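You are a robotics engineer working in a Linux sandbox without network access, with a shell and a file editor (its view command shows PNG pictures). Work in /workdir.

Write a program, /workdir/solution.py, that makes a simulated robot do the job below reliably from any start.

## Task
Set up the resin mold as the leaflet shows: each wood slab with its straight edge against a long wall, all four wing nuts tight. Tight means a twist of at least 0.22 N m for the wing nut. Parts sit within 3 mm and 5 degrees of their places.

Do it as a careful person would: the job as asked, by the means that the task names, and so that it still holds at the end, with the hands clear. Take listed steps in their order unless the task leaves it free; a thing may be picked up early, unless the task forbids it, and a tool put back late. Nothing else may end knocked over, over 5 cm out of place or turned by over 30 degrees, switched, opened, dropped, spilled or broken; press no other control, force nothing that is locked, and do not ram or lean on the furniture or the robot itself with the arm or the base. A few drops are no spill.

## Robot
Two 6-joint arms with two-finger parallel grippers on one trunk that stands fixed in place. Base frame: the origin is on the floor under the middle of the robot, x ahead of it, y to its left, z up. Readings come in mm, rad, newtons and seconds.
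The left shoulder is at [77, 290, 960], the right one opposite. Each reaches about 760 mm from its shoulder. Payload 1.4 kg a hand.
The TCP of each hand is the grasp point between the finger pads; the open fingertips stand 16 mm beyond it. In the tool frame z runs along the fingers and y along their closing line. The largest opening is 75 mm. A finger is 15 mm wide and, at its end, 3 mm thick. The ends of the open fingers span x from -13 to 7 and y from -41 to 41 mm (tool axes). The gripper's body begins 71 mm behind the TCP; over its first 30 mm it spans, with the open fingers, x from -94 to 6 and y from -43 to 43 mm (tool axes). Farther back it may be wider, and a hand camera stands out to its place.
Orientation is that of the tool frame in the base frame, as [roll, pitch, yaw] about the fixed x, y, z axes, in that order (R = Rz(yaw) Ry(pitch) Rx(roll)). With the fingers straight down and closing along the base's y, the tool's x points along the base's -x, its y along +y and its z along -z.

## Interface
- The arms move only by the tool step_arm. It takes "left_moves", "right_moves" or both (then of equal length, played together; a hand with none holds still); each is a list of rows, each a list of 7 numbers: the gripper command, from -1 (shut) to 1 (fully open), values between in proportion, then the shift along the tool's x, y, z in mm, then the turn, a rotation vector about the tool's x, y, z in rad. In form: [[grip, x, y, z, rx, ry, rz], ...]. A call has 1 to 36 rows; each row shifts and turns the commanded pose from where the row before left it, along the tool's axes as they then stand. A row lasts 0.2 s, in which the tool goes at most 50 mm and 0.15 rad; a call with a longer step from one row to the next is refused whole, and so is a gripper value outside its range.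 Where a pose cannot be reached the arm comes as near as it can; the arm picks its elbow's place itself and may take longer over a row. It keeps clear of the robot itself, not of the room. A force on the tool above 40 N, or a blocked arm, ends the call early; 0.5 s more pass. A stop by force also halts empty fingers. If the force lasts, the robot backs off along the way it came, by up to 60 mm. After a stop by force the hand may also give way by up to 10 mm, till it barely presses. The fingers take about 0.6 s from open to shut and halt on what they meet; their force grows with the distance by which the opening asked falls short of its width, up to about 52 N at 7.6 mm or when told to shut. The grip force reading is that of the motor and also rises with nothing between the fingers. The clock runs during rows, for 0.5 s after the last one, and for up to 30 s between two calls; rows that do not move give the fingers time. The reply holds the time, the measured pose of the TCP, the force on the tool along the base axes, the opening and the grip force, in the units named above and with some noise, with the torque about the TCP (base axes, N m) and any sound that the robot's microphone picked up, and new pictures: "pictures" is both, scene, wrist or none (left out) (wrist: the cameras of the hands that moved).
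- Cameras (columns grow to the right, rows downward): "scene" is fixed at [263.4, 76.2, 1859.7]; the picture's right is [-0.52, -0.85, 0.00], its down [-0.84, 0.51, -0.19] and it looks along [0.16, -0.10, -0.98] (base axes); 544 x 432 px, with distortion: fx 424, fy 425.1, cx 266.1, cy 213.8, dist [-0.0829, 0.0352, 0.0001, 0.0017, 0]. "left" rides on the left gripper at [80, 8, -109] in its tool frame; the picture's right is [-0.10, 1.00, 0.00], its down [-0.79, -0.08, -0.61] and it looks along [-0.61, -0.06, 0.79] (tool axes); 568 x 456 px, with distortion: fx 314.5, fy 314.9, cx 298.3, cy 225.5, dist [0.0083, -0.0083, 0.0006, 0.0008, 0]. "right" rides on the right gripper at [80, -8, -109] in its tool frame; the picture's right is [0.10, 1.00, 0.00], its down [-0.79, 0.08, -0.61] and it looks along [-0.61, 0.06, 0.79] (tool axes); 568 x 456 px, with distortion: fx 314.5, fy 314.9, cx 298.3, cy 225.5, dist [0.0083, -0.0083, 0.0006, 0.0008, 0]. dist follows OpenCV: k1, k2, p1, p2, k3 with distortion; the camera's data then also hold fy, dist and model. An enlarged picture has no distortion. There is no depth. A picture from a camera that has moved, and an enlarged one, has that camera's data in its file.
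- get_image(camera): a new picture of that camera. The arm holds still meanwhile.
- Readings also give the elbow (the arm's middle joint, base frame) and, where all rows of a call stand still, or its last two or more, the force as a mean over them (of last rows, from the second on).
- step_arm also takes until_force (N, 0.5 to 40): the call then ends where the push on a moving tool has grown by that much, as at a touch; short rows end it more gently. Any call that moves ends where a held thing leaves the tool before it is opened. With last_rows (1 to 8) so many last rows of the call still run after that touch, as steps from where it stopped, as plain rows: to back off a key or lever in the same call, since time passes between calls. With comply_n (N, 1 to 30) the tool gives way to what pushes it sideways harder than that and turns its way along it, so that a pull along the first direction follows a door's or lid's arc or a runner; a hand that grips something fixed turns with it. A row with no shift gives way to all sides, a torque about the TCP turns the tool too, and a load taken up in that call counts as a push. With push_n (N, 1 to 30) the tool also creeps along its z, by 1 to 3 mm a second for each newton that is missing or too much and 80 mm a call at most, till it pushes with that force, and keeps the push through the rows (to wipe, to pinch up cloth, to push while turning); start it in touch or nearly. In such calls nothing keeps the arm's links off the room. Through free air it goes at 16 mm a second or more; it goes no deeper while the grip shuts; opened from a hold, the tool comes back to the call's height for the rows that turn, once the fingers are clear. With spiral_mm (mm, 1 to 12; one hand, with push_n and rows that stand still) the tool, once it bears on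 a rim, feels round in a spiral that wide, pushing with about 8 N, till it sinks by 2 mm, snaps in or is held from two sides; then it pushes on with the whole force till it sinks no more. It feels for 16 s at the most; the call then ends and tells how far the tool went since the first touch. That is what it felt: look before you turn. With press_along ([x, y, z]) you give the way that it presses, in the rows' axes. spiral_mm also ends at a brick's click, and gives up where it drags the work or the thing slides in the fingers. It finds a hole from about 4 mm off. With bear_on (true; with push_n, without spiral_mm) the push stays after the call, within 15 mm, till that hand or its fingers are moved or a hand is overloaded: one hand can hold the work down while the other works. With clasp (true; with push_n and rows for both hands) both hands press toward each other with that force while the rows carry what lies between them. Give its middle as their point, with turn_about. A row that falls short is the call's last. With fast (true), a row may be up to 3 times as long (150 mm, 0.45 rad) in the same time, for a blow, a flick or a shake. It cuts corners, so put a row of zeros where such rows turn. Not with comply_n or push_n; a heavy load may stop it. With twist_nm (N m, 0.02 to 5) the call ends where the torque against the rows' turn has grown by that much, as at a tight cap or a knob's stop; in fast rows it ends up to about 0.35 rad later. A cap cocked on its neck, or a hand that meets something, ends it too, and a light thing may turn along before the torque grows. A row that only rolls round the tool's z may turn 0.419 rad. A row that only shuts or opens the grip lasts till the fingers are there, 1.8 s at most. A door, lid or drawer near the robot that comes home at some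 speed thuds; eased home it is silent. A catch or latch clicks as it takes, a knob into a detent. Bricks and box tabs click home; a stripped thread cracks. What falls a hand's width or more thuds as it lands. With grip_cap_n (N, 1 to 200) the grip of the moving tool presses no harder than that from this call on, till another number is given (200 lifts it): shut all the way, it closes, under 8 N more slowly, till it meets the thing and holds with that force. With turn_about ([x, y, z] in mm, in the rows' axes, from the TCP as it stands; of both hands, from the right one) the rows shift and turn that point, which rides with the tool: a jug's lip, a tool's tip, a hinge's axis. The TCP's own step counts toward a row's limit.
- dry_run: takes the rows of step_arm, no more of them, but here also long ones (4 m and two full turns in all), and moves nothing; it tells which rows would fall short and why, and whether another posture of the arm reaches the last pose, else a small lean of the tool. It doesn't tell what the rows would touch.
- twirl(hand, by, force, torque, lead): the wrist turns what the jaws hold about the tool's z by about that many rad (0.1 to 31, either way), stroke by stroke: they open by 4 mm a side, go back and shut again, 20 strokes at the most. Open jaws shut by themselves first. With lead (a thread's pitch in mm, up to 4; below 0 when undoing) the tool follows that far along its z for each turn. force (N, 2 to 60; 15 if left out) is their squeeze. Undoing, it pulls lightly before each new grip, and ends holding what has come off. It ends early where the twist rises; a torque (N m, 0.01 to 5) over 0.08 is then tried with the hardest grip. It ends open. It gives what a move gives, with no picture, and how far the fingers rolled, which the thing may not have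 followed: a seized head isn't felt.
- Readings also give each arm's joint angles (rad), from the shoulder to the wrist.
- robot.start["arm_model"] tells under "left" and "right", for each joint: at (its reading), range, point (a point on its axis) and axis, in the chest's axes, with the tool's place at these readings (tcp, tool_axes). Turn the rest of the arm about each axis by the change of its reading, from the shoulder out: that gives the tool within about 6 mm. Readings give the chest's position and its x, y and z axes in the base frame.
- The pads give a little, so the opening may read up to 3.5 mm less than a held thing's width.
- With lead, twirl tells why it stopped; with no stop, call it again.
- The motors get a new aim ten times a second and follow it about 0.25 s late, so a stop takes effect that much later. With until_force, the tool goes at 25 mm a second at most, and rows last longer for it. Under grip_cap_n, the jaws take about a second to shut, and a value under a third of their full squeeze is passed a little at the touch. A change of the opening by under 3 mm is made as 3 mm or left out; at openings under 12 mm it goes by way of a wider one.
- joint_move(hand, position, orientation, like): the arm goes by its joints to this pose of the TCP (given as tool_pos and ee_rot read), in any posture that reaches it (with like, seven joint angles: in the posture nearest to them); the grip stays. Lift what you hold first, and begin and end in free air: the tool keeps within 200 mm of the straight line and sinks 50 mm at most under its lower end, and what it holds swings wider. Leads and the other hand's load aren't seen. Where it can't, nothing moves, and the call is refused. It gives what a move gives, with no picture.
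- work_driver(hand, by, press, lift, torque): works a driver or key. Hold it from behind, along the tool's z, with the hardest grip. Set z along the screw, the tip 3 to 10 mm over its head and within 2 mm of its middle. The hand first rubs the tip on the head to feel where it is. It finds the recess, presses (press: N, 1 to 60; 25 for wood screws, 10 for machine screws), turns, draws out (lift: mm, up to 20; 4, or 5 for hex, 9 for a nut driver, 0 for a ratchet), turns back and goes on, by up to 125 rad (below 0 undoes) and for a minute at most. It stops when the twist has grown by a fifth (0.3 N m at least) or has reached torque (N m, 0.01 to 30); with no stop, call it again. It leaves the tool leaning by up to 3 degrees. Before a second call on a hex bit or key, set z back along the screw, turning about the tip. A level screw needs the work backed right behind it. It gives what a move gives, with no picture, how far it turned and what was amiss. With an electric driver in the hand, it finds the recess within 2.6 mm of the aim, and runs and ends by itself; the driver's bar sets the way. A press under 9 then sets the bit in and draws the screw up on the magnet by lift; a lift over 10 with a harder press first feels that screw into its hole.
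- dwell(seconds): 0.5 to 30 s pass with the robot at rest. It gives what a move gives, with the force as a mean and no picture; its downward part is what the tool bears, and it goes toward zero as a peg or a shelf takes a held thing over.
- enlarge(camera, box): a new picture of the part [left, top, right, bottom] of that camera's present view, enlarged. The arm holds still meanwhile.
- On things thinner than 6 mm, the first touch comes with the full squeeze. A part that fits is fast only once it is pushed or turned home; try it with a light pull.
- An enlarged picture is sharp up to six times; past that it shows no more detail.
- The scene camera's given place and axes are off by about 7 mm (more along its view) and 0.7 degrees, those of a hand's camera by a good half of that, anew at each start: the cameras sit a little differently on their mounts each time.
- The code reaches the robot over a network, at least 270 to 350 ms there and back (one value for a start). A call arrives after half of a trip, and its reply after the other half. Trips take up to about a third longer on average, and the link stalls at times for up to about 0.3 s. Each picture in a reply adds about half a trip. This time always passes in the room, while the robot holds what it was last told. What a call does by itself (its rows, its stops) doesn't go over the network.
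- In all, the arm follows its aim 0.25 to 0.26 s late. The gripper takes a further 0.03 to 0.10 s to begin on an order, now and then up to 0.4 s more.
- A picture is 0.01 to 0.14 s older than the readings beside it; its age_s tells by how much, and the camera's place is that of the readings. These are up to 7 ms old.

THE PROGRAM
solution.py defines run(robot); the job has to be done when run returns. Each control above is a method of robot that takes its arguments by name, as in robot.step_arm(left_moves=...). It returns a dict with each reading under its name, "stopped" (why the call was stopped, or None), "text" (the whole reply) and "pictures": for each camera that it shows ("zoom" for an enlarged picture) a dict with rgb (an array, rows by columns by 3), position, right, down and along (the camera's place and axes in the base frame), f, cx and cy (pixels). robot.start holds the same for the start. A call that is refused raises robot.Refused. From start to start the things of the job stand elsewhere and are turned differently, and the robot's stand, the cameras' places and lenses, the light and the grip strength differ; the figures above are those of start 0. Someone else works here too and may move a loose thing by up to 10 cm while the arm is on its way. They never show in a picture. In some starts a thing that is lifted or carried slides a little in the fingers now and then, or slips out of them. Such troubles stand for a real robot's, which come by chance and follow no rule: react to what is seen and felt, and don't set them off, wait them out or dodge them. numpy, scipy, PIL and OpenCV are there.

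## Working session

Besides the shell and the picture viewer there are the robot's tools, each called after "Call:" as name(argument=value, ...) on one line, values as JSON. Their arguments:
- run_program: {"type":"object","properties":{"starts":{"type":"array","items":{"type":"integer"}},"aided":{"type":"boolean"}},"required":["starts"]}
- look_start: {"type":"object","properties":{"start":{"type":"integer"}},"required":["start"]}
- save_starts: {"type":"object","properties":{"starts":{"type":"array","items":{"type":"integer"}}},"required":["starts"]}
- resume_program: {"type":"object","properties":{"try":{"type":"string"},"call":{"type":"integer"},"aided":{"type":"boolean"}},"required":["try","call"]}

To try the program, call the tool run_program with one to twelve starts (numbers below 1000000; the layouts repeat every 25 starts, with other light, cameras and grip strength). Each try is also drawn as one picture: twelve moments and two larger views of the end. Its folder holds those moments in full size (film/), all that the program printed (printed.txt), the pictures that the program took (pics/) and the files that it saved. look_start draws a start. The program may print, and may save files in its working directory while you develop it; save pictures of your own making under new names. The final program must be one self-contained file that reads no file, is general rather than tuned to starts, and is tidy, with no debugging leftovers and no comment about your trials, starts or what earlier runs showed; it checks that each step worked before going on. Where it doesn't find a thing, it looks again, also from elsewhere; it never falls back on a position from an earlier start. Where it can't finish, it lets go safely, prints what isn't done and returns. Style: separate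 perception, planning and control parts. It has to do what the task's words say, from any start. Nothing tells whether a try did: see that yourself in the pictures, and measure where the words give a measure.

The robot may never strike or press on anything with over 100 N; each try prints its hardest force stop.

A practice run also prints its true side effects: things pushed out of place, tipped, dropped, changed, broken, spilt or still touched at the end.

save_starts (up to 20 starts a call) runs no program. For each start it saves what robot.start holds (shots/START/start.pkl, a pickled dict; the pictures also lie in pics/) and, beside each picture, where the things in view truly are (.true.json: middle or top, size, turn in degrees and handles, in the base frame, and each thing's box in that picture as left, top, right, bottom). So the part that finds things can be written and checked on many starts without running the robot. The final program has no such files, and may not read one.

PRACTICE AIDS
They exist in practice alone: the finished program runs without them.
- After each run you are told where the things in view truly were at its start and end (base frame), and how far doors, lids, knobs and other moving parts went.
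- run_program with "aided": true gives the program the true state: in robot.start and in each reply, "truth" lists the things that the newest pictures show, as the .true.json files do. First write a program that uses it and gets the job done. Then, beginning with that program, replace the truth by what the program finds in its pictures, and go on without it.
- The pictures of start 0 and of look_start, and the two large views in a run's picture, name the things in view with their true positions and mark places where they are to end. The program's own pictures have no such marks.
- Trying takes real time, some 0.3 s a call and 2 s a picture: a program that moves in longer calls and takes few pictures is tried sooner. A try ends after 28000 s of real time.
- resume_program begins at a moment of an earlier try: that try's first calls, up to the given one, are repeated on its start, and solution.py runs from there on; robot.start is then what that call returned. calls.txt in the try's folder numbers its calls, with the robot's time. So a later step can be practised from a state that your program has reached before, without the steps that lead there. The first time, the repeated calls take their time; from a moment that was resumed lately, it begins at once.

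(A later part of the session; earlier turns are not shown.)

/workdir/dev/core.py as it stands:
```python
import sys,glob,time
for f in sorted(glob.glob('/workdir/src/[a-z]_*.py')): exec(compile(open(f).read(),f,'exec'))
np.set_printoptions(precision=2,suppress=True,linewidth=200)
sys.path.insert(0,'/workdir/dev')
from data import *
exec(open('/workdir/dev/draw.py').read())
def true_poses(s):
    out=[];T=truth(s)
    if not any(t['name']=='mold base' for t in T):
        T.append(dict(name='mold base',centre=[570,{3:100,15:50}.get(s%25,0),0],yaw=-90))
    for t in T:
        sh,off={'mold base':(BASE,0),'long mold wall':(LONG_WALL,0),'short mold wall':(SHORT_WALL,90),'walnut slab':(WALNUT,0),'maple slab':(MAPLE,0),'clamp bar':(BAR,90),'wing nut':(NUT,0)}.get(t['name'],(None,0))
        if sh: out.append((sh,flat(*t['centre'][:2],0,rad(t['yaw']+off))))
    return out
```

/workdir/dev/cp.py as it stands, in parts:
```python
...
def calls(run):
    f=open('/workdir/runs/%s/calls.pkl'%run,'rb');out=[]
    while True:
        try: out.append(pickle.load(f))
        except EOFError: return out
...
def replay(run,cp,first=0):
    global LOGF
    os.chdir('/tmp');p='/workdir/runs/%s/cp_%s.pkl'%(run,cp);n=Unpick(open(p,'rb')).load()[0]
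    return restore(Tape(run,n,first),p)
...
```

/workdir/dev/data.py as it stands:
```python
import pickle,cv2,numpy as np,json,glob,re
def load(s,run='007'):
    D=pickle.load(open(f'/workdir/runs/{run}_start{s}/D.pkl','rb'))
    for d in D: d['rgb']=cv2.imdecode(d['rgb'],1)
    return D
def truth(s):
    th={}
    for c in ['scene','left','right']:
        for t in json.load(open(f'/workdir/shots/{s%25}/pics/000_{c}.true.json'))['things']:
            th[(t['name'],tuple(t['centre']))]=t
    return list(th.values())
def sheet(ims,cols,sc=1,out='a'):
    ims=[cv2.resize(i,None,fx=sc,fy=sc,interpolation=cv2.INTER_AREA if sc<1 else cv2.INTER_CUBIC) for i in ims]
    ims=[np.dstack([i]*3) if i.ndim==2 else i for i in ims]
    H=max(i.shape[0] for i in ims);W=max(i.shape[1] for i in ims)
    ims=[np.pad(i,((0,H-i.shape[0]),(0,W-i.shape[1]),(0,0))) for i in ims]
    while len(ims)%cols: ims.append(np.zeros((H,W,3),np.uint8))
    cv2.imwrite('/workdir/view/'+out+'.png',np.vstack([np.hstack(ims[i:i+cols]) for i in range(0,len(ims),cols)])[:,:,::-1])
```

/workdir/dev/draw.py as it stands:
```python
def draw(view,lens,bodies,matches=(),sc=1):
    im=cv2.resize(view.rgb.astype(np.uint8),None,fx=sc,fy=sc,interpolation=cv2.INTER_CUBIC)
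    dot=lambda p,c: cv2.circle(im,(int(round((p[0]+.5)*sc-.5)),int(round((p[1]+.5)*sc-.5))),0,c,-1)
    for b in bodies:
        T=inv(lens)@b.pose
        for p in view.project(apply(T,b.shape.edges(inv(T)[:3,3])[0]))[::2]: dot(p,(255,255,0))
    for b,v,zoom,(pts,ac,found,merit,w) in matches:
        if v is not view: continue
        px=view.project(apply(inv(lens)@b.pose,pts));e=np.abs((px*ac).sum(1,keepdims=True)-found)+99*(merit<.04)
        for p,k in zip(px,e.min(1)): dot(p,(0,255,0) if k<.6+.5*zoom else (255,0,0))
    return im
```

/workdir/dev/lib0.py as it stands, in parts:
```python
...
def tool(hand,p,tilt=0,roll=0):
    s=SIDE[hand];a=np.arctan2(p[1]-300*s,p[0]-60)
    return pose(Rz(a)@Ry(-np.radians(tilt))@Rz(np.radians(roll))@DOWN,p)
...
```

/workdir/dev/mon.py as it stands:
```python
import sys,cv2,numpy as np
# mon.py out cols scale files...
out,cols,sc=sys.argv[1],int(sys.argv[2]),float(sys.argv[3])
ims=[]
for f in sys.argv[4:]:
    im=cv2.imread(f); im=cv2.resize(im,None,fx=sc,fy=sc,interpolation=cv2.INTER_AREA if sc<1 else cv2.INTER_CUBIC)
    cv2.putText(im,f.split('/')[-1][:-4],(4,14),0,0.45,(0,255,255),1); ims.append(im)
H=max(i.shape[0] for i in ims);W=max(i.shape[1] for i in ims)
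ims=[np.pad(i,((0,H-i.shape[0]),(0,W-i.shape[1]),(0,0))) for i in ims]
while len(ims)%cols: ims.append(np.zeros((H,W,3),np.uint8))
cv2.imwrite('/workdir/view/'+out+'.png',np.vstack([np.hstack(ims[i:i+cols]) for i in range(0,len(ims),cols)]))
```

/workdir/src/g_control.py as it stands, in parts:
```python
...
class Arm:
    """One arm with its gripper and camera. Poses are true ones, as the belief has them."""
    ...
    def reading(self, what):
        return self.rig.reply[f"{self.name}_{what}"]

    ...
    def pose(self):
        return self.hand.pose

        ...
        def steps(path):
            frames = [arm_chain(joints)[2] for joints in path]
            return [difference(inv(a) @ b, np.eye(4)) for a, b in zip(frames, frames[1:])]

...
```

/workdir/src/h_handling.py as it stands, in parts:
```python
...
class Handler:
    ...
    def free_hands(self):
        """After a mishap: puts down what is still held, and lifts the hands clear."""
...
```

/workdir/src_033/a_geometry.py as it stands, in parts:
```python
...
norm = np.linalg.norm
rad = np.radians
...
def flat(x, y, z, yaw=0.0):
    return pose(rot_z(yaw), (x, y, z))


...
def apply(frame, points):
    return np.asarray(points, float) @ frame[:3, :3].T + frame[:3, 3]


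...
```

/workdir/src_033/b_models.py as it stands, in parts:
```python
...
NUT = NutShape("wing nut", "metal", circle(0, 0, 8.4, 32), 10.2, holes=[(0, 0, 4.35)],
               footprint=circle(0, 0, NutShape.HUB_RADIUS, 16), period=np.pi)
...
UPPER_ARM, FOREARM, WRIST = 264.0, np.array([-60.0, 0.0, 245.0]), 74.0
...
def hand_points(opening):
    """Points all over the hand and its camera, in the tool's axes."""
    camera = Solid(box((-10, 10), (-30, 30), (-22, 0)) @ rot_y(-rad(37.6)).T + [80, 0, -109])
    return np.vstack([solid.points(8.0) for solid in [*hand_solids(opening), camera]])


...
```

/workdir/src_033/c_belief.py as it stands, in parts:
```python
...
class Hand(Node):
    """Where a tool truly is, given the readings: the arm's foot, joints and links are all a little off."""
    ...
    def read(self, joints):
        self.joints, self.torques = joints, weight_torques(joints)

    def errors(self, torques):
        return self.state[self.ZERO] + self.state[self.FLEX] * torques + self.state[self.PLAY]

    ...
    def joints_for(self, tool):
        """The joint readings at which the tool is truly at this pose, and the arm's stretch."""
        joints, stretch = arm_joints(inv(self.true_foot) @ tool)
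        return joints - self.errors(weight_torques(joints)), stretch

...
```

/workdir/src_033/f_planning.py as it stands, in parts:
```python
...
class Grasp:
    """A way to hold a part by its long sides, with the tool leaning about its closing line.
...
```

```bash
cd /workdir; cat dev/sim.py; grep -n "STEP 14" -A200 runs/033_start108/log.txt | cut -c1-190 | head -70
```

```text
# offline: the job's planning with teleporting skills.  sim.py layouts... ; MOVE=seed moves parts at random
exec(open('/workdir/dev/core.py').read())
import os
def log(*a): pass
def checkpoint(*a): pass
class A:
    def __init__(s,n): s.name=n;s.hand=Hand(pose(position=(60,300*SIDE[n],960)));s.load=None;s.parked=True
class Sim(Job):
    def __init__(s,start,seed):
        s.world=W=World();s.arms=[A(n) for n in SIDE];s.base=W.base;s.done=1;s.out=[];s.rng=np.random.default_rng(seed*100+start);s.seed=seed
        for sh,P in true_poses(start): W.lay(W.lost(sh)[0],P)
        bx,by=W.base.pose[:2,3];W.leaflet=flat(bx+135,by,740);W.outline=np.array([(bx-238,by-550),(bx-238,by+550),(bx+330,by+550),(bx+330,by-550)]);s.home=W.base.pose
    def shuffle(s,body):
        W=s.world;P=body.pose;R=Relief(W,[body])
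        for _ in range(50):
            a=s.rng.uniform(0,6.3);Q=shifted(P,s.rng.uniform(30,100)*np.array([np.cos(a),np.sin(a),0]))@flat(0,0,0,s.rng.uniform(-.4,.4))
            if R.clearance(apply(Q,np.vstack([body.shape.sole,body.shape.sole*.5])),2)>-1 and W.on_table(apply(Q,body.shape.sole*.6)).min()>5 and min(norm(Q[:2,3]-a.hand.foot[:2,3]) for a in s.arms)<715:
                W.lay(body,Q);s.out.append('~');raise Mishap('moved')
    def take(s,arm,body,grasp):
        if s.seed and s.rng.random()<.25: s.shuffle(body)
        s.out.append(body.shape.name[:2]+arm.name[0].upper());s.world.attach(body,arm.hand,inv(grasp.tool),np.zeros(6));arm.load=body
    def set_down(s,arm,place): s.world.lay(arm.load,place);arm.load=None;s.out[-1]+='>'
    def insert(s,*a): pass
    def leave_mounted(s,arm,local,o): s.world.attach(arm.load,s.base,local,np.zeros(6));arm.load=None
    def close_gap(s,shape):
        slab=s.world.mounted(shape)[0]
        if plan_nudge(s.world,s.arms,slab,0) is None: raise Mishap('no nudge')
        slab.state=SLAB_PLACES[shape]
    def tow(s,goal):
        if plan_tow(s.world,s.arms,goal) is None: raise Mishap('no tow')
        s.world.lay(s.base,goal);s.out.append('T(%d,%d)'%tuple(goal[:2,3]))
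    def rake(s,body):
        p=plan_rake(s.world,s.arms,body)
        if p is None: raise Mishap('no rake '+body.shape.name+str(body.pose[:2,3]))
        w=(p[2]-p[1])[:3,3];s.world.lay(body,shifted(body.pose,w*(1-25/norm(w))));s.out.append('rake')
    def survey(s): pass
    def search(s,shape): pass
    def fasten(s,place):
        if screwing_strain(s.arms,s.base.pose)>1.3: s.move_base(screwing_berth(s.world,s.arms))
        stud=s.base.pose@place;arm=min(s.arms,key=lambda arm:plan_strokes(arm.hand,stud)[0]);s.start_nut(arm,place,plan_strokes(arm.hand,stud)[1]+np.pi/2)
    def offset(s,*a): return np.zeros(6)
    def free_hands(s): pass
    def withdraw(s): pass
    def persist(s,step):
        for attempt in range(MOST_TRIES):
            try: step();return True
            except Mishap as m:
                if str(m)!='moved': s.out.append('!!'+str(m));s.draw();return False
        return False
    def draw(s):
        im=np.full((750,1600,3),255,np.uint8);c=lambda P:np.int32(np.c_[850-P[:,1],900-P[:,0]])
        cv2.polylines(im,[c(s.world.outline)],True,(0,0,0))
        for b in s.world.known(): cv2.polylines(im,[c(apply(b.pose,at_height(b.shape.footprint,0)))],True,(200,0,0) if b.parent is s.base else (0,0,200))
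        cv2.imwrite('/workdir/view/sim.png',im[100:700,200:1500])
if __name__=='__main__':
  for st in map(int,sys.argv[1:]):
    t=time.time();J=Sim(st,int(os.environ.get('MOVE',0)));J.work();print(st,'%ds'%(time.time()-t),' '.join(J.out),flush=True)
481:430 STEP 14 a wing nut
482-430 plan wing nut right False 11.6 [ 764.8 -431.5] [ 492. -490.]
483-432    look r 408 0.44 win 408 0.44
484-435    look r 408 0.49 win 408 0.49
485-435       try wing nut True [ 778.2 -434.9   -3.5   -0.     0.   121.1] [ 777.2 -434.7   -2.3   -3.2   -2.1  114.6] 241 0.68 1.00
486-435       try wing nut True [ 768.3 -434.3    0.    -0.     0.   121.1] [ 773.1 -434.4   -0.     0.     0.   114.5] 240 0.70 1.00
487-435       try wing nut True [ 758.4 -433.7    3.5   -0.     0.   121.1] [ 774.9 -434.5   -1.5    1.     0.9  113.3] 240 0.89 1.00
488-435       try wing nut True [ 769. -434.    0.    0.    0.    0.] [ 770.5 -434.2   -0.     0.    -0.   117.5] 231 0.47 1.00
489-435       try wing nut True [ 721. -519.    0.    0.    0.    0.] [ 722.4 -520.9    0.    -0.    -0.   173.2] 137 0.36 1.00
490-435       try wing nut True [ 803. -453.    0.    0.    0.    0.] [ 803.6 -453.3    0.    -0.    -0.   162.7] 189 0.34 1.00
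491-435       try wing nut True [ 791. -421.    0.    0.    0.    0.] [ 789.2 -420.8   -0.    -0.    -0.   161.3] 198 0.24 1.00
492-435       try wing nut True [ 789. -449.    0.    0.    0.    0.] [ 787.9 -448.5   -0.     0.     0.     0.1] 190 0.35 1.00
493-435    found wing nut True 0.78 [ 774.9 -434.5   -1.5    1.     0.9  113.3] False
494-440   lower [  4.7  -1.7 -10.1   0.5   2.8  -0.1]
495-440 MISHAP the fingers did not get down
496-441    text: stopped in row 3 (right hand): the force on the tool passed its limit at 40 N (the readings are from after the stop); the commanded pose is now the measured one
497-441 MISHAP the right arm was stopped: stopped in row 3 (right hand): the force on the tool passed its limit at 40 N (the readings are from after the stop); the commanded pose is now the 
498-443    text: stopped in row 1 (right hand): the arm was blocked; the commanded pose is now the measured one
499-443 MISHAP the right arm was stopped: stopped in row 1 (right hand): the arm was blocked; the commanded pose is now the measured one
500-444    text: stopped in row 3 (right hand): the arm was blocked; the commanded pose is now the measured one
501-444 MISHAP the right arm was stopped: stopped in row 3 (right hand): the arm was blocked; the commanded pose is now the measured one
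502-448    text: right hand out of reach, approached as far as the arm can: row 4 (row 4: joint 3 at its end (1 is at the shoulder); short by 36.0 mm and 0.087 rad)
503-452       try wing nut True [ 765. -431.    0.    0.    0.    0.] [ 765.  -431.6   -0.     0.    -0.   112.8] 59 0.96 1.00
504-452       try wing nut True [780. 375.   0.   0.   0.   0.] [780.2 375.1  -0.    0.    0.   95.2] 59 0.24 1.00
505-452       try wing nut True [ 770. -445.    0.    0.    0.    0.] [ 770.7 -445.    -0.    -0.     0.   111.7] 60 0.44 1.00
506-452       try wing nut True [ 579. -103.    0.    0.    0.    0.] [ 578.9 -100.8   -0.    -0.    -0.   108.8] 59 0.15 1.00
507-452       try wing nut True [ 757. -417.    0.    0.    0.    0.] [ 759.4 -418.2    0.    -0.    -0.    73.7] 61 0.70 1.00
508-452       try wing nut True [ 445.7 -265.6   33.3    0.     0.     0. ] [ 446.8 -264.6   33.4    0.6   -0.9   75.7] 63 0.72 1.00
509-452       try wing nut True [ 444.7 -279.1   33.3    0.     0.     0. ] [ 446.7 -278.8   33.4   -0.4    1.5   87.9] 63 0.78 1.00
510-452       try wing nut True [ 450.5 -171.5   33.3    0.     0.     0. ] [ 452.9 -170.5   33.4   -2.1    2.3   92. ] 56 0.69 1.00
511-452       try wing nut True [ 449.6 -248.1   33.3    0.     0.     0. ] [ 451.7 -247.1   33.4    0.1    0.7   74.1] 62 0.78 1.00
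512-452       try wing nut True [ 444.7 -298.5   33.3    0.     0.     0. ] [ 446.2 -299.1   33.4   -0.1   -0.5   88.3] 62 0.70 1.00
513-452       try wing nut True [ 453.5 -234.5   33.3    0.     0.     0. ] [ 455.6 -233.9   33.4   -0.1    1.5   81.4] 47 0.66 1.00
514-452       try wing nut False [ 766. -432.    0.    0.    0.    0.] [ 765.7 -426.1   -0.    -0.    -0.    24. ] 70 0.59 0.41
515-452       try wing nut False [ 750. -430.    0.    0.    0.  105.] [ 765.8 -427.3    0.     0.    -0.    33.1] 70 0.66 0.41
516-452       try wing nut False [848. 450.   0.   0.   0.  15.] [861.  438.5   0.    0.   -0.  111.1] 27 0.54 0.24
517-452       try wing nut False [882. 300.   0.   0.   0. 105.] [879.5 296.2  -0.   -0.    0.  105.1] 27 0.50 0.04
518-452       try wing nut False [878. 544.   0.   0.   0.  90.] [ 889.7  554.6    0.    -0.    -0.  -101.9] 29 0.46 0.30
519-452       try wing nut False [ 444.9 -180.8   15.2    0.     0.     0. ] [ 455.9 -162.    15.2   -0.2    0.2  -60. ] 18 0.67 0.02
520-452       try wing nut False [ 437.  -366.4   15.2    0.     0.    90. ] [ 430.5 -383.8   15.6    0.7   -0.6   89.7] 26 0.40 0.02
521-452       try wing nut False [ 439.  -301.2   15.2    0.     0.     0. ] [ 454.9 -306.7   15.5    1.2   -0.4  179.2] 6 0.59 0.02
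522-452       try wing nut False [ 392.4 -179.3   33.2    0.     0.     0. ] [ 403.9 -160.8   33.4    1.3    1.4  -84.9] 59 0.51 0.03
523-452       try wing nut False [ 423.2 -311.1   15.2    0.     0.    90. ] [ 442.8 -323.3   15.2    0.     0.   -66. ] 0 0.00 0.01
524-452       try wing nut False [ 445.9 -245.3   15.2    0.     0.     0. ] [ 461.7 -246.3   15.3    0.8    0.2  156.1] 6 0.84 0.02
525-452       try wing nut False [ 429.1 -188.7   15.2    0.     0.    90. ] [ 448.9 -200.7   15.2    0.    -0.   -54. ] 0 0.00 0.01
526-452       try wing nut False [ 766. -432.    0.    0.    0.    0.] [ 768.  -429.4    0.    -0.     0.     0.7] 76 0.66 0.40
527-452       try wing nut False [ 750. -430.    0.    0.    0.  105.] [ 767.4 -429.3   -0.    -0.     0.    10. ] 76 0.70 0.41
528-452       try wing nut False [848. 450.   0.   0.   0.  15.] [867.3 440.7  -0.   -0.   -0.   87.1] 29 0.47 0.26
529-452       try wing nut False [882. 300.   0.   0.   0. 105.] [870.6 290.4  -0.    0.    0.  -63. ] 25 0.50 0.04
530-452       try wing nut False [878. 544.   0.   0.   0.  90.] [893.6 552.7  -0.   -0.    0.  -78. ] 23 0.30 0.27
531-452       try wing nut False [ 444.9 -180.8   15.2    0.     0.     0. ] [ 461.7 -184.8   15.4   -1.9    0.5 -168.4] 6 0.76 0.02
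532-452       try wing nut False [ 437.  -366.4   15.2    0.     0.    90. ] [ 428.3 -384.    14.6   -1.9    0.5  102.5] 31 0.51 0.02
533-452       try wing nut False [ 439.  -301.2   15.2    0.     0.     0. ] [ 457.6 -309.4   15.2   -0.    -0.  -168. ] 0 0.00 0.02
534-452       try wing nut False [ 392.4 -179.3   33.2    0.     0.     0. ] [ 402.9 -160.8   33.2   -0.8   -0.5  -72. ] 54 0.44 0.03
535-452       try wing nut False [ 423.2 -311.1   15.2    0.     0.    90. ] [ 442.5 -322.2   14.9   -0.4   -0.9  -78. ] 26 0.47 0.01
536-452       try wing nut False [ 445.9 -245.3   15.2    0.     0.     0. ] [ 462.5 -245.    15.2    0.     0.   168. ] 0 0.00 0.02
537-452       try wing nut False [ 429.1 -188.7   15.2    0.     0.    90. ] [ 448.1 -197.3   14.8   -2.7    2.4  101.1] 30 0.64 0.01
538-452       try wing nut False [ 766. -432.    0.    0.    0.    0.] [ 765.3 -428.4   -0.    -0.     0.    23. ] 72 0.68 0.44
539-452       try wing nut False [ 750. -430.    0.    0.    0.  105.] [ 765.7 -427.4   -0.     0.    -0.    20.7] 72 0.68 0.45
540-452       try wing nut False [848. 450.   0.   0.   0.  15.] [867.3 440.6  -0.    0.   -0.   99.3] 27 0.57 0.29
541-452       try wing nut False [882. 300.   0.   0.   0. 105.] [877.  292.3   0.    0.    0.   21. ] 26 0.53 0.04
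542-452       try wing nut False [878. 544.   0.   0.   0.  90.] [893.6 552.7   0.    0.    0.  -77.9] 29 0.35 0.28
543-452       try wing nut False [ 444.9 -180.8   15.2    0.     0.     0. ] [ 454.8 -162.2   15.2   -0.    -0.  -132. ] 0 0.00 0.02
544-452       try wing nut False [ 437.  -366.4   15.2    0.     0.    90. ] [ 425.2 -384.7   15.     0.2    0.1   90.4] 23 0.54 0.02
545-452       try wing nut False [ 439.  -301.2   15.2    0.     0.     0. ] [ 452.6 -307.2   15.    -4.9    0.   168.4] 13 0.79 0.02
546-452       try wing nut False [ 392.4 -179.3   33.2    0.     0.     0. ] [ 403.9 -160.6   33.1   -0.4   -0.8  -95.9] 68 0.35 0.03
547-452       try wing nut False [ 423.2 -311.1   15.2    0.     0.    90. ] [ 411.2 -328.6   14.9   -0.3    0.3  126.3] 13 0.24 0.01
548-452       try wing nut False [ 445.9 -245.3   15.2    0.     0.     0. ] [ 459.3 -258.8   15.2    0.     0.   168. ] 0 0.00 0.02
549-452       try wing nut False [ 429.1 -188.7   15.2    0.     0.    90. ] [ 446.7 -201.2   15.2   -0.1   -0.   114.3] 7 0.89 0.01
550-452    found wing nut True 0.96 [ 765.  -431.6   -0.     0.    -0.   112.8] False
```

```bash
cd /workdir; grep -n "STEP 14" -A400 runs/033_start108/log.txt | grep -v "try wing" | cut -c1-170 | sed -n '10,70p'; cat > dev/t42.py <<'EOF'
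exec(open('/workdir/dev/cp.py').read())
np.set_printoptions(precision=3,suppress=True,linewidth=200)
C=calls('033_start108')
for i in range(430,449):
    n,k,d=C[i]
    if 'right_tool_pos' in d: print(i,n,len(k.get('right_moves',[])),np.round(d['right_tool_pos'],1),np.round(d['right_joint angles'],3),d['right_wrist_force'],d['right_grip_width'],d['stopped'] and d['stopped'][:40])
EOF
python dev/t42.py; sed -n 90,176p src/a_geometry.py
```

```text
498-443    text: stopped in row 1 (right hand): the arm was blocked; the commanded pose is now the measured one
499-443 MISHAP the right arm was stopped: stopped in row 1 (right hand): the arm was blocked; the commanded pose is now the measured one
500-444    text: stopped in row 3 (right hand): the arm was blocked; the commanded pose is now the measured one
501-444 MISHAP the right arm was stopped: stopped in row 3 (right hand): the arm was blocked; the commanded pose is now the measured one
502-448    text: right hand out of reach, approached as far as the arm can: row 4 (row 4: joint 3 at its end (1 is at the shoulder); short by 36.0 mm and 0.087 rad)
550-452    found wing nut True 0.96 [ 765.  -431.6   -0.     0.    -0.   112.8] False
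551-452 survey lost []
552-452 plan wing nut right False 12.6 [ 765.  -431.6] [ 492. -490.]
553-453    text: right hand out of reach, approached as far as the arm can: row 1 (row 1: the arm is stretched; short by 7.0 mm and 0.017 rad)
554-454    look r 0 0.00 
567-454 MISHAP the wing nut is not where it was
568-458    text: stopped in row 15 (right hand): the arm was blocked (hand on something outside); the commanded pose is now the measured one
569-458 MISHAP the right arm was stopped: stopped in row 15 (right hand): the arm was blocked (hand on something outside); the commanded pose is now the measured one
570-459    text: right hand out of reach, approached as far as the arm can: row 1 (row 1: joint 3 at its end (1 is at the shoulder); short by 23.0 mm and 0.07 rad)
571-461    text: right hand out of reach, approached as far as the arm can: row 1 (row 1: joint 3 at its end (1 is at the shoulder); short by 10.0 mm and 0.0 rad)
572-462    text: right hand out of reach, approached as far as the arm can: row 1 (row 1: joint 3 at its end (1 is at the shoulder); short by 12.0 mm and 0.017 rad)
620-466    found wing nut True 0.97 [ 765.1 -431.7   -0.     0.     0.   112.6] False
621-466 survey lost []
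622-466 plan wing nut right False 13.6 [ 765.  -431.6] [ 492. -490.]
623-467    text: right hand out of reach, approached as far as the arm can: row 1 (row 1: joint 3 at its end (1 is at the shoulder); short by 6.0 mm and 0.035 rad)
624-468    look r 354 0.37 win 354 0.37
625-471    look r 354 0.43 win 354 0.43
658-471    found wing nut True 0.86 [ 771.3 -437.7   -0.     0.     0.   114.3] False
659-472    text: right hand out of reach, approached as far as the arm can: row 10 (row 10: the arm is stretched; short by 20.0 mm and 0.035 rad)
660-473    text: right hand out of reach, approached as far as the arm can: row 8 (row 8: the arm is stretched; short by 23.0 mm and 0.035 rad)
661-474    text: right hand out of reach, approached as far as the arm can: row 8 (row 8: the arm is stretched; short by 15.0 mm and 0.017 rad)
662-475    text: right hand out of reach, approached as far as the arm can: row 11 (row 11: the arm is stretched; short by 8.0 mm and 0.0 rad)
663-476   lower [ 43.4 105.9 -16.6   3.7  -4.1   8.6]
664-476 MISHAP the fingers did not get down
665-480    text: stopped in row 5 (right hand): the force on the tool passed its limit at 40 N (the readings are from after the stop); the commanded pose is now the measu
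666-480 MISHAP the right arm was stopped: stopped in row 5 (right hand): the force on the tool passed its limit at 40 N (the readings are from after the stop); the comman
667-481    text: right hand out of reach, approached as far as the arm can: row 1 (row 1: joint 3 at its end (1 is at the shoulder); short by 18.0 mm and 0.035 rad)
668-483    text: right hand out of reach, approached as far as the arm can: row 2 (row 2: joint 3 at its end (1 is at the shoulder); short by 3.0 mm and 0.0 rad)
669-484    text: right hand out of reach, approached as far as the arm can: row 1 (row 1: joint 3 at its end (1 is at the shoulder); short by 15.0 mm and 0.017 rad)
431 step_arm 15 [ 751.  -445.1  801.9] [-0.223  1.447  0.     0.435  0.293  1.496 -0.026] [0.6, -0.1, -0.5] 50.8 None
433 dwell 0 [ 751.4 -445.1  802.7] [-0.223  1.447  0.     0.433  0.293  1.496 -0.026] [-1.6, 1.2, -0.6] 50.8 None
436 step_arm 6 [ 742.  -439.7  770.4] [-0.216  1.475  0.     0.469  0.281  1.504 -0.03 ] [-19.6, 3.6, 7.4] 50.6 None
437 step_arm 5 [ 758.1 -435.9  792.4] [-0.204  1.508  0.     0.361  0.288  1.513 -0.031] [-3.6, 0.9, 1.6] 50.8 None
438 step_arm 3 [ 747.6 -436.2  775.1] [-0.209  1.477  0.     0.466  0.258  1.506 -0.03 ] [-15.6, 2.7, 5.5] 50.6 None
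439 step_arm 6 [ 760.8 -439.3  782.9] [-0.209  1.496  0.     0.449  0.18   1.504 -0.031] [3.5, -1.4, -0.9] 50.8 None
440 step_arm 3 [ 760.8 -439.3  782.8] [-0.209  1.477  0.     0.494  0.145  1.504 -0.03 ] [-1.4, 0.2, -1.4] 50.8 None
441 step_arm 3 [ 756.9 -436.9  760.1] [-0.209  1.593  0.     0.312  0.253  1.499 -0.026] [-8.4, 2.0, 4.8] 50.8 stopped in row 3 (right hand): the force
442 step_arm 3 [ 753.2 -436.6  754.9] [-0.209  1.672  0.     0.157  0.351  1.503 -0.024] [3.5, -0.1, -0.7] 50.8 None
443 step_arm 1 [ 760.1 -438.7  774.3] [-0.209  1.726  0.     0.012  0.384  1.503 -0.024] [-3.0, 1.0, -0.1] 58.7 stopped in row 1 (right hand): the arm w
444 step_arm 3 [ 773.8 -442.3  802.5] [-0.209  1.635  0.     0.138  0.279  1.508 -0.021] [-1.2, 1.4, -0.3] 58.7 stopped in row 3 (right hand): the arm w
445 step_arm 3 [ 790.2 -446.2  873.9] [-0.209  1.613  0.     0.021  0.267  1.513 -0.017] [0.6, -0.4, 0.8] 58.7 None
446 step_arm 1 [ 785.4 -444.8  851. ] [-0.209  1.63   0.     0.035  0.286  1.513 -0.017] [0.4, -0.5, 0.7] 66.9 None
447 step_arm 7 [ 794.1 -446.7  881.5] [-0.208  1.571  0.     0.093  0.218  1.517 -0.01 ] [-3.3, 0.6, -0.4] 66.9 None
448 step_arm 18 [ 753.7 -507.1  892.6] [-0.302  1.501  0.     0.068  0.461  1.518 -0.014] [0.7, 0.0, -0.3] 66.9 None
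    return shifted(frame, frame[:3, :3] @ [x, y, z])


def turned(frame, vector, pivot):
    """The frame, turned by a rotation vector about a point."""
    turn = rot(vector)
    return pose(turn @ frame[:3, :3], turn @ (frame[:3, 3] - pivot) + pivot)


def nudged(frame, twist):
    return pose(rot(twist[3:]) @ frame[:3, :3], frame[:3, 3] + twist[:3])


def difference(frame, origin):
    """The twist that nudges origin to frame."""
    return np.r_[frame[:3, 3] - origin[:3, 3], rotvec(frame[:3, :3] @ origin[:3, :3].T)]


def blend(start, end, share):
    return nudged(start, share * difference(end, start))


def spread(shift, turn_deg):
    """Six standard deviations of a pose, from one or three values for each half."""
    return np.r_[np.ones(3) * shift, rad(np.ones(3) * turn_deg)]


def rectangle(length, width):
    return np.array([[-1, -1], [1, -1], [1, 1], [-1, 1]]) * [length / 2, width / 2]


def circle(x, y, radius, count=12):
    angles = np.arange(count) * 2 * np.pi / count
    return np.c_[x + radius * np.cos(angles), y + radius * np.sin(angles)]


def at_height(points, z):
    return np.c_[points, np.full(len(points), float(z))]


def prism(outline, low, high):
    return np.vstack([at_height(outline, low), at_height(outline, high)])


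def box(xs, ys, zs):
    return np.array(list(itertools.product(xs, ys, zs)), float)


def along_line(corners, step):
    """Points at about even steps along a chain of corners, and the chain's direction at each."""
    points, directions = [], []
    for a, b in zip(corners, corners[1:]):
        a, b = np.asarray(a, float), np.asarray(b, float)
        count = max(1, round(norm(b - a) / step))
        points.extend(a + (b - a) * (i + 0.5) / count for i in range(count))
        directions.extend([(b - a) / norm(b - a)] * count)
    return np.array(points), np.array(directions)


class Solid:
    """The convex hull of some points."""

    def __init__(self, corners):
        self.corners = np.asarray(corners, float)
        planes = np.unique(ConvexHull(self.corners).equations.round(4), axis=0)
        self.normals, self.offsets = planes[:, :3], planes[:, 3]

    def points(self, step):
        """Points at about this step on the edges and across the faces."""
        lines = [np.linspace(*self.corners[pair], int(norm(np.diff(self.corners[pair], axis=0)) / step) + 2)
                 for pair in map(list, {tuple(sorted(pair)) for face in ConvexHull(self.corners).simplices
                                        for pair in itertools.combinations(face, 2)})]
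        return np.unique(np.vstack(lines).round(1), axis=0)

    def distance(self, points):
        """About how far the points are outside; negative inside."""
        return (points @ self.normals.T + self.offsets).max(axis=-1)

    def hides(self, eye, points, margin):
        """Whether the solid, grown by the margin, lies between the eye and each point."""
        start = self.normals @ eye + self.offsets - margin
        rate = (points - eye) @ self.normals.T
        crossing = -start / np.where(np.abs(rate) < 1e-9, 1e-9, rate)
        enter = np.where(rate < 0, crossing, 0).max(axis=1)
        leave = np.where(rate >= 0, crossing, 1).min(axis=1)
        return enter < np.minimum(leave, 1)
```

```bash
cd /workdir; grep -n "def arm_chain" -B22 -A50 src/*.py | cut -d- -f3- | cut -c1-170; grep -n "class Hand" -A48 src/c_belief.py
```

```text
    def edges(self, eye):
        return joined(*self.sets)


@functools.cache
def hand_solids(opening):
    """The fingers, the gripper's body and the camera, in the tool's axes."""
    sections = [box((-7, 6), (0, 3), [FINGERTIP]), box((-30, 7), (0, 8), [-9]), box((-58, 8), (0, 19), [-33]),
                box((-100, 9), (0, 28), (-46, -64))]
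    solids = [Solid(np.vstack(pair) * [1, side, 1] + [0, side * opening / 2, 0])
              for side in (-1, 1) for pair in zip(sections, sections[1:])]
    return solids + [Solid(box((-94, 9), (-43, 43), (-64, -80))), Solid(box((-76, -12), (-32, 32), (-80, -200)))]


@functools.cache
def hand_points(opening):
    """Points all over the hand and its camera, in the tool's axes."""
    camera = Solid(box((-10, 10), (-30, 30), (-22, 0)) @ rot_y(-rad(37.6)).T + [80, 0, -109])
    return np.vstack([solid.points(8.0) for solid in [*hand_solids(opening), camera]])


src/b_models.py:282:def arm_chain(joints):
    """A point on each joint's axis, the axes and the tool's pose, from the arm's foot."""
    azimuth, shoulder, elbow, pitch, tilt, roll = joints
    swing = rot_z(azimuth)
    upper, fore, hand = (swing @ rot_y(angle) for angle in np.cumsum([shoulder, elbow, pitch]))
    points = np.cumsum([np.zeros(3), swing[:, 0] * 20, upper[:, 2] * UPPER_ARM, fore @ FOREARM, hand[:, 2] * WRIST,
                        np.zeros(3)], axis=0)
    hanging = hand @ rot_y(-np.pi)
    rotation = hanging @ rot_x(tilt) @ rot_z(roll) @ DOWN
    axes = np.array([UP, swing[:, 1], swing[:, 1], swing[:, 1], hanging[:, 0], -rotation[:, 2]])
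    return points, axes, pose(rotation, points[-1] + rotation @ TOOL)


def arm_joints(tool):
    """The joints for a pose from the arm's foot, and the distance from the shoulder to the wrist."""
    centre = tool[:3, 3] - tool[:3, :3] @ TOOL
    azimuth = np.arctan2(centre[1], centre[0])
    hand = rot_z(-azimuth) @ tool[:3, :3] @ DOWN
    pitch = np.arctan2(hand[0, 2], hand[2, 2]) + np.pi
    out, up = np.hypot(*centre[:2]) - 20 - WRIST * np.sin(pitch), centre[2] - WRIST * np.cos(pitch)
    stretch, fore = np.hypot(out, up), norm(FOREARM)
    bend = np.arccos(np.clip((stretch ** 2 - UPPER_ARM ** 2 - fore ** 2) / (2 * UPPER_ARM * fore), -1, 1))
    shoulder = np.arctan2(out, up) - np.arctan2(fore * np.sin(bend), UPPER_ARM + fore * np.cos(bend))
    elbow = bend + np.arctan2(-FOREARM[0], FOREARM[2])
    tilt, roll = np.arcsin(np.clip(-hand[1, 2], -1, 1)), np.arctan2(hand[1, 0], hand[1, 1])
    return np.array([azimuth, shoulder, elbow, pitch - shoulder - elbow, tilt, roll]), stretch


def weight_torques(joints):
    """About what the arm's own weight puts on each joint, in N m."""
    points, axes, tool = arm_chain(joints)
    masses = [(points[1:3].mean(axis=0), 1.0, 1), (points[2:4].mean(axis=0), 0.8, 2), (points[4], 0.4, 3),
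              (apply(tool, (-44, 0, -100)), 0.7, 5)]
    torques = np.zeros(6)
    for centre, kilograms, last_joint in masses:
        arms = centre - points[:last_joint + 1]
        torques[:last_joint + 1] += 9.81e-3 * kilograms * (
            arms[:, 0] * axes[:last_joint + 1, 1] - arms[:, 1] * axes[:last_joint + 1, 0])
    return torques


40:class Hand(Node):
41-    """Where a tool truly is, given the readings: the arm's foot, joints and links are all a little off."""
42-    FOOT, ZERO, FLEX, PLAY = (slice(6 * i, 6 * i + 6) for i in range(4))
43-    USUAL = np.r_[0, 0, 0, 0, -0.014, 0, np.zeros(6), 0, 0.0012, 0.002, 0.012, 0.005, 0, np.zeros(6)]
44-    PLAY_SPREAD = np.array([2.2, 1.0, 1.2, 1.6, 1.6, 1.5]) / 1000
45-    SPREAD = np.r_[2, 2, 2, 0.003, 0.006, 0.001, 0.012, 0.015, 0.012, 0.035, 0.035, 0.045,
46-                   0, 0.001, 0.002, 0.01, 0.015, 0, PLAY_SPREAD]
47-
48-    def __init__(self, foot):
49-        super().__init__(None, self.USUAL)
50-        self.foot, self.joints, self.torques = foot, np.zeros(6), np.zeros(6)
51-
52-    def read(self, joints):
53-        self.joints, self.torques = joints, weight_torques(joints)
54-
55-    def errors(self, torques):
56-        return self.state[self.ZERO] + self.state[self.FLEX] * torques + self.state[self.PLAY]
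57-
58-    @property
59-    def true_foot(self):
60-        return nudged(self.foot, self.state[self.FOOT])
61-
62-    @property
63-    def pose(self):
64-        return self.true_foot @ arm_chain(self.joints + self.errors(self.torques))[2]
65-
66-    def joints_for(self, tool):
67-        """The joint readings at which the tool is truly at this pose, and the arm's stretch."""
68-        joints, stretch = arm_joints(inv(self.true_foot) @ tool)
69-        return joints - self.errors(weight_torques(joints)), stretch
70-
71-    def pose_at(self, joints):
72-        return self.true_foot @ arm_chain(joints + self.errors(weight_torques(joints)))[2]
73-
74-    def step(self, change):
75-        self.state = self.state + change
76-
77-    def twists(self):
78-        foot = self.true_foot
79-        points, axes, _ = arm_chain(self.joints + self.errors(self.torques))
80-        axes = axes @ foot[:3, :3].T
81-        joints = np.c_[np.cross(apply(foot, points), axes), axes].T
82-        return np.hstack([Node(None, foot).twists(), joints, joints * self.torques, joints])
83-
84-
85-class Belief:
86-    """The joint uncertainty of all nodes: a Kalman filter whose mean the nodes hold."""
87-
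88-    def __init__(self):
```

```bash
cd /workdir; sed -n 270,281p src/b_models.py; cat > dev/t42.py <<'EOF'
exec(open('/workdir/dev/cp.py').read())
np.set_printoptions(precision=3,suppress=True,linewidth=200)
J=replay('033_start108','14');a=J.arms[1]
print(np.arctan2(-FOREARM[0],FOREARM[2]),UPPER_ARM+norm(FOREARM))
print('errors',a.hand.errors(a.hand.torques))
old=Arm.drive
def drive(s,aims,**k):
    print('  aim from',s.aim,'to',aims[-1] if aims else None,'sag',s.sag)
    try: old(s,aims,**k)
    finally: print(REC.n,'got',s.joints,np.round(s.reading('joint angles'),3)[[1,3,4]], s.pose[:3,3].round(1))
Arm.drive=drive
def log(*a): pass
try: J.steps_=list(J.steps())[14][1]()
except Mishap as m: print(m)
try: J.free_hands()
except Mishap as m: print(m)
EOF
python dev/t42.py
```

```text
    solids = [Solid(np.vstack(pair) * [1, side, 1] + [0, side * opening / 2, 0])
              for side in (-1, 1) for pair in zip(sections, sections[1:])]
    return solids + [Solid(box((-94, 9), (-43, 43), (-64, -80))), Solid(box((-76, -12), (-32, 32), (-80, -200)))]


@functools.cache
def hand_points(opening):
    """Points all over the hand and its camera, in the tool's axes."""
    camera = Solid(box((-10, 10), (-30, 30), (-22, 0)) @ rot_y(-rad(37.6)).T + [80, 0, -109])
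    return np.vstack([solid.points(8.0) for solid in [*hand_solids(opening), camera]])


0.2401710078601731 516.2399651125888
errors [ 0.007  0.021  0.     0.054 -0.003  0.031]
  aim from [ 0.223  0.943  0.959  1.186 -0.004  0.49 ] to [-0.222  1.405  0.501  0.233  0.071  0.014] sag [-0.005 -0.001 -0.01   0.003 -0.005 -0.009]
431 got [-0.223  1.452  0.425  0.299  0.076  0.027] [1.447 0.435 0.293] [ 750.3 -435.2  787.5]
  aim from [-0.222  1.405  0.501  0.233  0.071  0.014] to [-0.205  1.538  0.287  0.323  0.052  0.027] sag [ 0.002 -0.041  0.055 -0.041 -0.008 -0.009]
436 got [-0.216  1.476  0.467  0.284  0.066  0.029] [1.475 0.469 0.281] [ 740.1 -431.4  756.9]
  aim from [-0.205  1.538  0.287  0.323  0.052  0.027] to [-0.201  1.578  0.127  0.364  0.051  0.027] sag [ 0.005  0.023 -0.105  0.011 -0.009 -0.008]
437 got [-0.204  1.516  0.345  0.296  0.059  0.031] [1.508 0.361 0.288] [ 756.8 -428.   777.8]
  aim from [-0.201  1.578  0.127  0.364  0.051  0.027] to [-0.211  1.628  0.074  0.407  0.063  0.027] sag [ 0.002  0.049 -0.158  0.043 -0.006 -0.008]
438 got [-0.209  1.477  0.463  0.261  0.065  0.031] [1.477 0.466 0.258] [ 745.9 -428.1  761.2]
  aim from [-0.211  1.628  0.074  0.407  0.063  0.027] to [-0.212  1.71  -0.038  0.42   0.063  0.026] sag [ 0.002  0.094 -0.27   0.092 -0.006 -0.008]
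439 got [-0.209  1.495  0.45   0.178  0.064  0.03 ] [1.496 0.449 0.18 ] [ 759.9 -431.3  767.8]
  aim from [-0.212  1.71  -0.038  0.42   0.063  0.026] to [-0.212  1.718 -0.038  0.412  0.063  0.027] sag [ 0.002  0.094 -0.27   0.092 -0.006 -0.008]
440 got [-0.21   1.478  0.492  0.146  0.067  0.03 ] [1.477 0.494 0.145] [ 760.  -431.3  767.6]
the fingers did not get down
  aim from [-0.212  1.718 -0.038  0.412  0.063  0.027] to [-0.208  1.572  0.221  0.237  0.06   0.021] sag [ 0.002  0.094 -0.27   0.092 -0.006 -0.008]
441 got [-0.209  1.593  0.314  0.252  0.072  0.026] [1.593 0.312 0.253] [ 755.6 -428.7  745.5]
the right arm was stopped: stopped in row 3 (right hand): the force on the tool passed its limit at 40 N (the readings are from after the stop); the commanded pose is now the measured one
```

```bash
cd /workdir; sed -n 88,135p src/c_belief.py; grep -n "^def fit" -A62 src/d_vision.py | cut -d- -f2-; grep -n "^def sweep" -A48 src/d_vision.py | cut -d- -f2-; grep -n "^def match_edges" -A36 src/d_vision.py | cut -d- -f2-
```

```text
    def __init__(self):
        self.nodes, self.covariance = [], np.zeros((0, 0))

    def add(self, node, sigma):
        size = len(self.covariance)
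        node.slot = slice(size, size + len(sigma))
        self.covariance = np.pad(self.covariance, (0, len(sigma)))
        self.nodes.append(node)
        self.loosen(node, sigma)
        return node

    def loosen(self, node, sigma):
        self.covariance[node.slot, node.slot] += np.diag(np.square(sigma))

    def forget(self, node, sigma, part=slice(None)):
        """Makes a node's state, or a part of it, this uncertain and unrelated to the rest."""
        entries = np.arange(len(self.covariance))[node.slot][part]
        self.covariance[entries], self.covariance[:, entries] = 0, 0
        self.covariance[entries, entries] = np.square(sigma)

    def twists(self, node):
        out = np.zeros((6, len(self.covariance)))
        while node is not None:
            if node.slot is not None:
                out[:, node.slot] = node.twists()
            node = node.parent
        return out

    def relative(self, node, other):
        """How the node moves against the other, as a twist about its own origin, for each entry."""
        twists = self.twists(node) - self.twists(other)
        twists[:3] -= skew(node.pose[:3, 3]) @ twists[3:]
        return twists

    def step(self, change):
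        for node in self.nodes:
            node.step(change[node.slot])

    def save(self):
        return [node.state for node in self.nodes], self.covariance.copy()

    def restore(self, saved):
        states, covariance = saved
        self.nodes, self.covariance = self.nodes[:len(states)], covariance.copy()
        for node, state in zip(self.nodes, states):
            node.state = state


114:def fit(belief, views, camera, bodies, screens=list, reaches=(10, 5, 2.5), start=None):
    """Updates the belief till the bodies' edges and those in the views agree.

    All views are from the camera as it stands. screens() lists what else hides things.
    start is a change of the belief's state to begin from.
    """
    size = len(belief.covariance)
    moved = np.zeros(size) if start is None else start.copy()
    belief.step(moved)
    coarsest = min(view.focal[0] for view in views)
    for reach in reaches:
        matches, lens = [], camera.pose
        blockers = [(body.pose, body.shape.solids, 1.0) for body in bodies]
        for (index, body), view in itertools.product(enumerate(bodies), views):
            others = [] if body.shape.face is None else screens() + blockers[:index] + blockers[index + 1:]
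            zoom = view.focal[0] / coarsest
            edges = find_edges(view, lens, body, others, np.ceil(reach * zoom))
            if edges is not None:
                matches.append((body, view, zoom, edges))
        for width in np.geomspace(0.6, 0.2, 4) * reach:
            information, gradient = np.zeros((size, size)), np.zeros(size)
            tally = {body: np.zeros(2) for body in bodies}
            lens, camera_twists = camera.pose, belief.twists(camera)
            for body, view, zoom, (points, across, found, merit, weight) in matches:
                world = apply(body.pose, points)
                local = apply(inv(lens), world)
                errors = (view.project(local) * across).sum(axis=1, keepdims=True) - found
                trust = merit / (1 + (errors / (width * zoom)) ** 2) ** 2
                pick = trust.argmax(axis=1)[:, None]
                error, trust, merit = (np.take_along_axis(a, pick, axis=1)[:, 0] for a in (errors, trust, merit))
                agrees = (np.abs(error) < body.shape.slack + 0.5 * zoom) & (merit > 0.04)
                tally[body] += [weight.sum(), weight @ agrees]
                pull = across * view.focal / local[:, 2:]
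                pull = np.c_[pull, -(pull * local[:, :2]).sum(axis=1) / local[:, 2]] @ lens[:3, :3].T
                slopes = np.c_[pull, np.cross(world, pull)]
                weights = weight * trust / (zoom * (0.9 + 0.3 * width) ** 2)
                twists = belief.twists(body) - camera_twists
                information += twists.T @ (slopes.T @ (slopes * weights[:, None])) @ twists
                gradient += twists.T @ (slopes.T @ (weights * error))
            system = np.eye(size) + belief.covariance @ information
            change = np.linalg.solve(system, belief.covariance @ (information @ moved - gradient)) - moved
            belief.step(change)
            moved += change
    covariance = np.linalg.solve(system, belief.covariance)
    belief.covariance = (covariance + covariance.T) / 2
    for body, (seen, agreeing) in tally.items():
        body.seen, body.support = seen, agreeing / max(seen, 1)
    return matches


# ======================================================================================
# Perception: colours, and searching for things by them
# ======================================================================================
# Tints relative to the table's: usual value and tolerance.
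COLOURS = {"table": ((0, 0, -0.1), (0.06, 0.06, 0.6)),
           "blue": ((-0.54, 0.37, -0.2), (0.2, 0.13, 0.3)),
           "white": ((-0.16, -0.05, 0.35), (0.08, 0.07, 0.25)),
           "metal": ((-0.15, -0.04, 0.1), (0.06, 0.06, 0.55)),
           "paper": ((-0.15, -0.08, 0.0), (0.07, 0.08, 0.4)),
           "maple": ((0.0, -0.36, 0.17), (0.1, 0.12, 0.35)),
           "walnut": ((0.1, -0.2, -0.6), (0.08, 0.08, 0.35))}
DARK = 4.2  # the brightness under which a hue tells little

218:def sweep(belief, view, camera, bodies, table, blockers=()):
    """The change of the belief that moves the bodies, as one, to where their colours agree best."""
    lens, pivot = camera.pose, bodies[0].pose[:3, 3]
    clear, tints = clear_pixels(view, lens, blockers), tint(cv2.GaussianBlur(view.rgb, (0, 0), 0.8))
    maps = {body.shape.colour: (likeness(tints, body.shape.colour, table) - 0.4) * clear for body in bodies}
    probes = []
    for body in bodies:
        shape = body.shape
        every = max(1, len(shape.rim) // 70)
        rim, outward = shape.rim[::every], shape.outward[::every]
        depth = min(6.0, shape.width / 4)
        points = np.vstack([rim - depth * outward, rim + depth * outward])
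        probes.append((shape.colour, apply(body.pose, points) - pivot, np.repeat([every, -0.7 * every], len(rim))))
    relative = belief.relative(bodies[0], camera)
    covariance = relative @ belief.covariance @ relative.T + np.diag(spread(0.05, 0.01) ** 2)
    root, random = np.linalg.cholesky(covariance), np.random.default_rng(0)
    samples = 1.3 * random.normal(size=(2000, 6))
    for blur in (6, 4, 3, 2, 1.5, 1):
        twists = samples @ root.T
        turns, scores = Rotation.from_rotvec(twists[:, 3:]).as_matrix(), np.zeros(len(twists))
        for colour, points, weights in probes:
            moved = points @ turns.transpose(0, 2, 1) + pivot + twists[:, None, :3]
            pixels = view.project(apply(inv(lens), moved)).astype(np.float32)
            soft = cv2.GaussianBlur(maps[colour], (0, 0), blur)
            scores += cv2.remap(soft, pixels[..., 0], pixels[..., 1], cv2.INTER_LINEAR) @ weights
        scores -= 0.004 * np.abs(scores).max() * (samples ** 2).sum(axis=1)
        best = samples[np.argsort(-scores)[:25]]
        mix = random.integers(len(best), size=(3, 800))
        samples = np.vstack([best, best[mix[0] // 2] + 0.5 * (best[mix[1]] - best[mix[2]])])
    return belief.covariance @ relative.T @ np.linalg.solve(covariance, root @ best[0])


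class TopView:
    """What some views from one place show of a level plane, seen from straight above."""

    def __init__(self, views, lens, blockers, z, bounds, step):
        self.step, self.origin = step, np.asarray(bounds[0], float)
        xs, ys = (np.arange(low, high, step) for low, high in zip(*bounds))
        local = apply(inv(lens), np.dstack([*np.meshgrid(xs, ys), np.full((len(ys), len(xs)), z)])).astype(np.float32)
        rgb, self.known = np.zeros(local.shape, np.float32), np.zeros(local.shape[:2], bool)
        for view in sorted(views, key=lambda view: view.focal[0]):
            pixels = view.project(local).astype(np.float32)
            clear = cv2.remap(clear_pixels(view, lens, blockers), pixels, None, cv2.INTER_NEAREST) > 0
            shown = clear & view.shows(pixels, 0) & (local[..., 2] > 30)
            rgb[shown] = cv2.remap(cv2.GaussianBlur(view.rgb, (0, 0), 0.7), pixels, None, cv2.INTER_LINEAR)[shown]
            self.known |= shown
        self.tints, self.allowed = tint(rgb), 1

    def likeness(self, colour, table):
358:def match_edges(view, lens, body, reach, grain=0.4):
    """The turn about its axis and the shift across the line of sight, by up to reach mm, that best lay
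    a nut's edges on those of the view."""
    middle, slack = apply(inv(lens), body.pose[:3, 3]), round(reach / grain)
    centre, zoom, half = view.project(middle), middle[2] / view.focal[0] / grain, slack + round(30 / grain)
    patch = cv2.warpAffine(cv2.GaussianBlur(view.rgb, (0, 0), 0.6 / zoom), np.c_[zoom * np.eye(2), half - zoom * centre],
                           (2 * half,) * 2, flags=cv2.INTER_CUBIC, borderMode=cv2.BORDER_REPLICATE)
    slopes, maps = np.stack(np.gradient(patch, axis=(1, 0)), axis=-1), []
    for way in circle(0, 0, 1, 16)[:8]:
        across, along = (norm(slopes @ axis, axis=2) ** 2 for axis in (way, way[::-1] * [1, -1]))
        maps.append(cv2.GaussianBlur(across / (across + 6 * along + 16), (0, 0), 0.8))
    windows, options = np.lib.stride_tricks.sliding_window_view(maps, (2 * slack + 1,) * 2, axis=(1, 2)), []
    for turn in np.arange(0, body.shape.period, rad(4)):
        to_camera = inv(lens) @ body.pose @ flat(0, 0, 0, turn)
        points, tangents, _, _ = body.shape.edges(inv(to_camera)[:3, 3])
        pixels = view.project(apply(to_camera, points))
        steps = view.project(apply(to_camera, points + tangents)) - pixels
        ways = (np.arctan2(steps[:, 0], -steps[:, 1]) * 8 / np.pi).round().astype(int) % 8
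        columns, rows = ((pixels - centre) * zoom + half - slack).round().astype(int).clip(0, 2 * (half - slack) - 1).T
        scores = np.tensordot(norm(steps, axis=1), windows[ways, rows, columns] - 0.2, 1)
        shift = np.subtract(cv2.minMaxLoc(scores)[3], slack) * grain
        options.append((-scores.max(), (turn, lens[:3, :2] @ shift)))
    return cheapest(options)


def edge_score(view, lens, body, blockers, slack=1.0):
    """How much edge lies within slack pixels of where the body's edges should be, and how much could."""
    edges = find_edges(view, lens, body, blockers, np.ceil(slack + 0.5))
    if edges is None:
        return np.zeros(2)
    points, across, found, merit, weight = edges
    errors = (view.project(apply(inv(lens) @ body.pose, points)) * across).sum(axis=1, keepdims=True) - found
    return np.array([weight @ (merit / (1 + (errors / slack) ** 4)).max(axis=1), weight.sum()])
```

```bash
cd /workdir; python dev/mon.py a 1 0.7 runs/033_start108/ov/435.jpg; cat > dev/t43.py <<'EOF'
exec(open('/workdir/dev/core.py').read())
h=Hand(pose(position=(60,-300,960)))
for lean,short in [(47,0),(53,0),(55,4),(56,8),(57,12),(58,16)]:
    g=Grasp(NUT,0,0,rad(lean),short)
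    print(lean,short,[max(r for r in np.arange(500,780,1.) if h.joints_for(flat(60+r,-300,740)@g.tool)[1]<m) for m in (513,515)],g.tool[2,3].round(1),apply(g.tool,hand_points(52))[:,2].min().round(1), apply(g.tool,hand_points(52)[hand_points(52)[:,2]<-50])[:,2].min().round(1))
EOF
python dev/t43.py
```

```text
47 0 [np.float64(688.0), np.float64(690.0)] 17.8 2.5 23.7
53 0 [np.float64(709.0), np.float64(711.0)] 16.9 2.5 8.4
55 4 [np.float64(719.0), np.float64(721.0)] 18.6 4.5 4.6
56 8 [np.float64(726.0), np.float64(728.0)] 20.4 3.7 3.7
57 12 [np.float64(733.0), np.float64(735.0)] 22.2 2.8 2.8
58 16 [np.float64(740.0), np.float64(742.0)] 24.1 1.9 1.9
```

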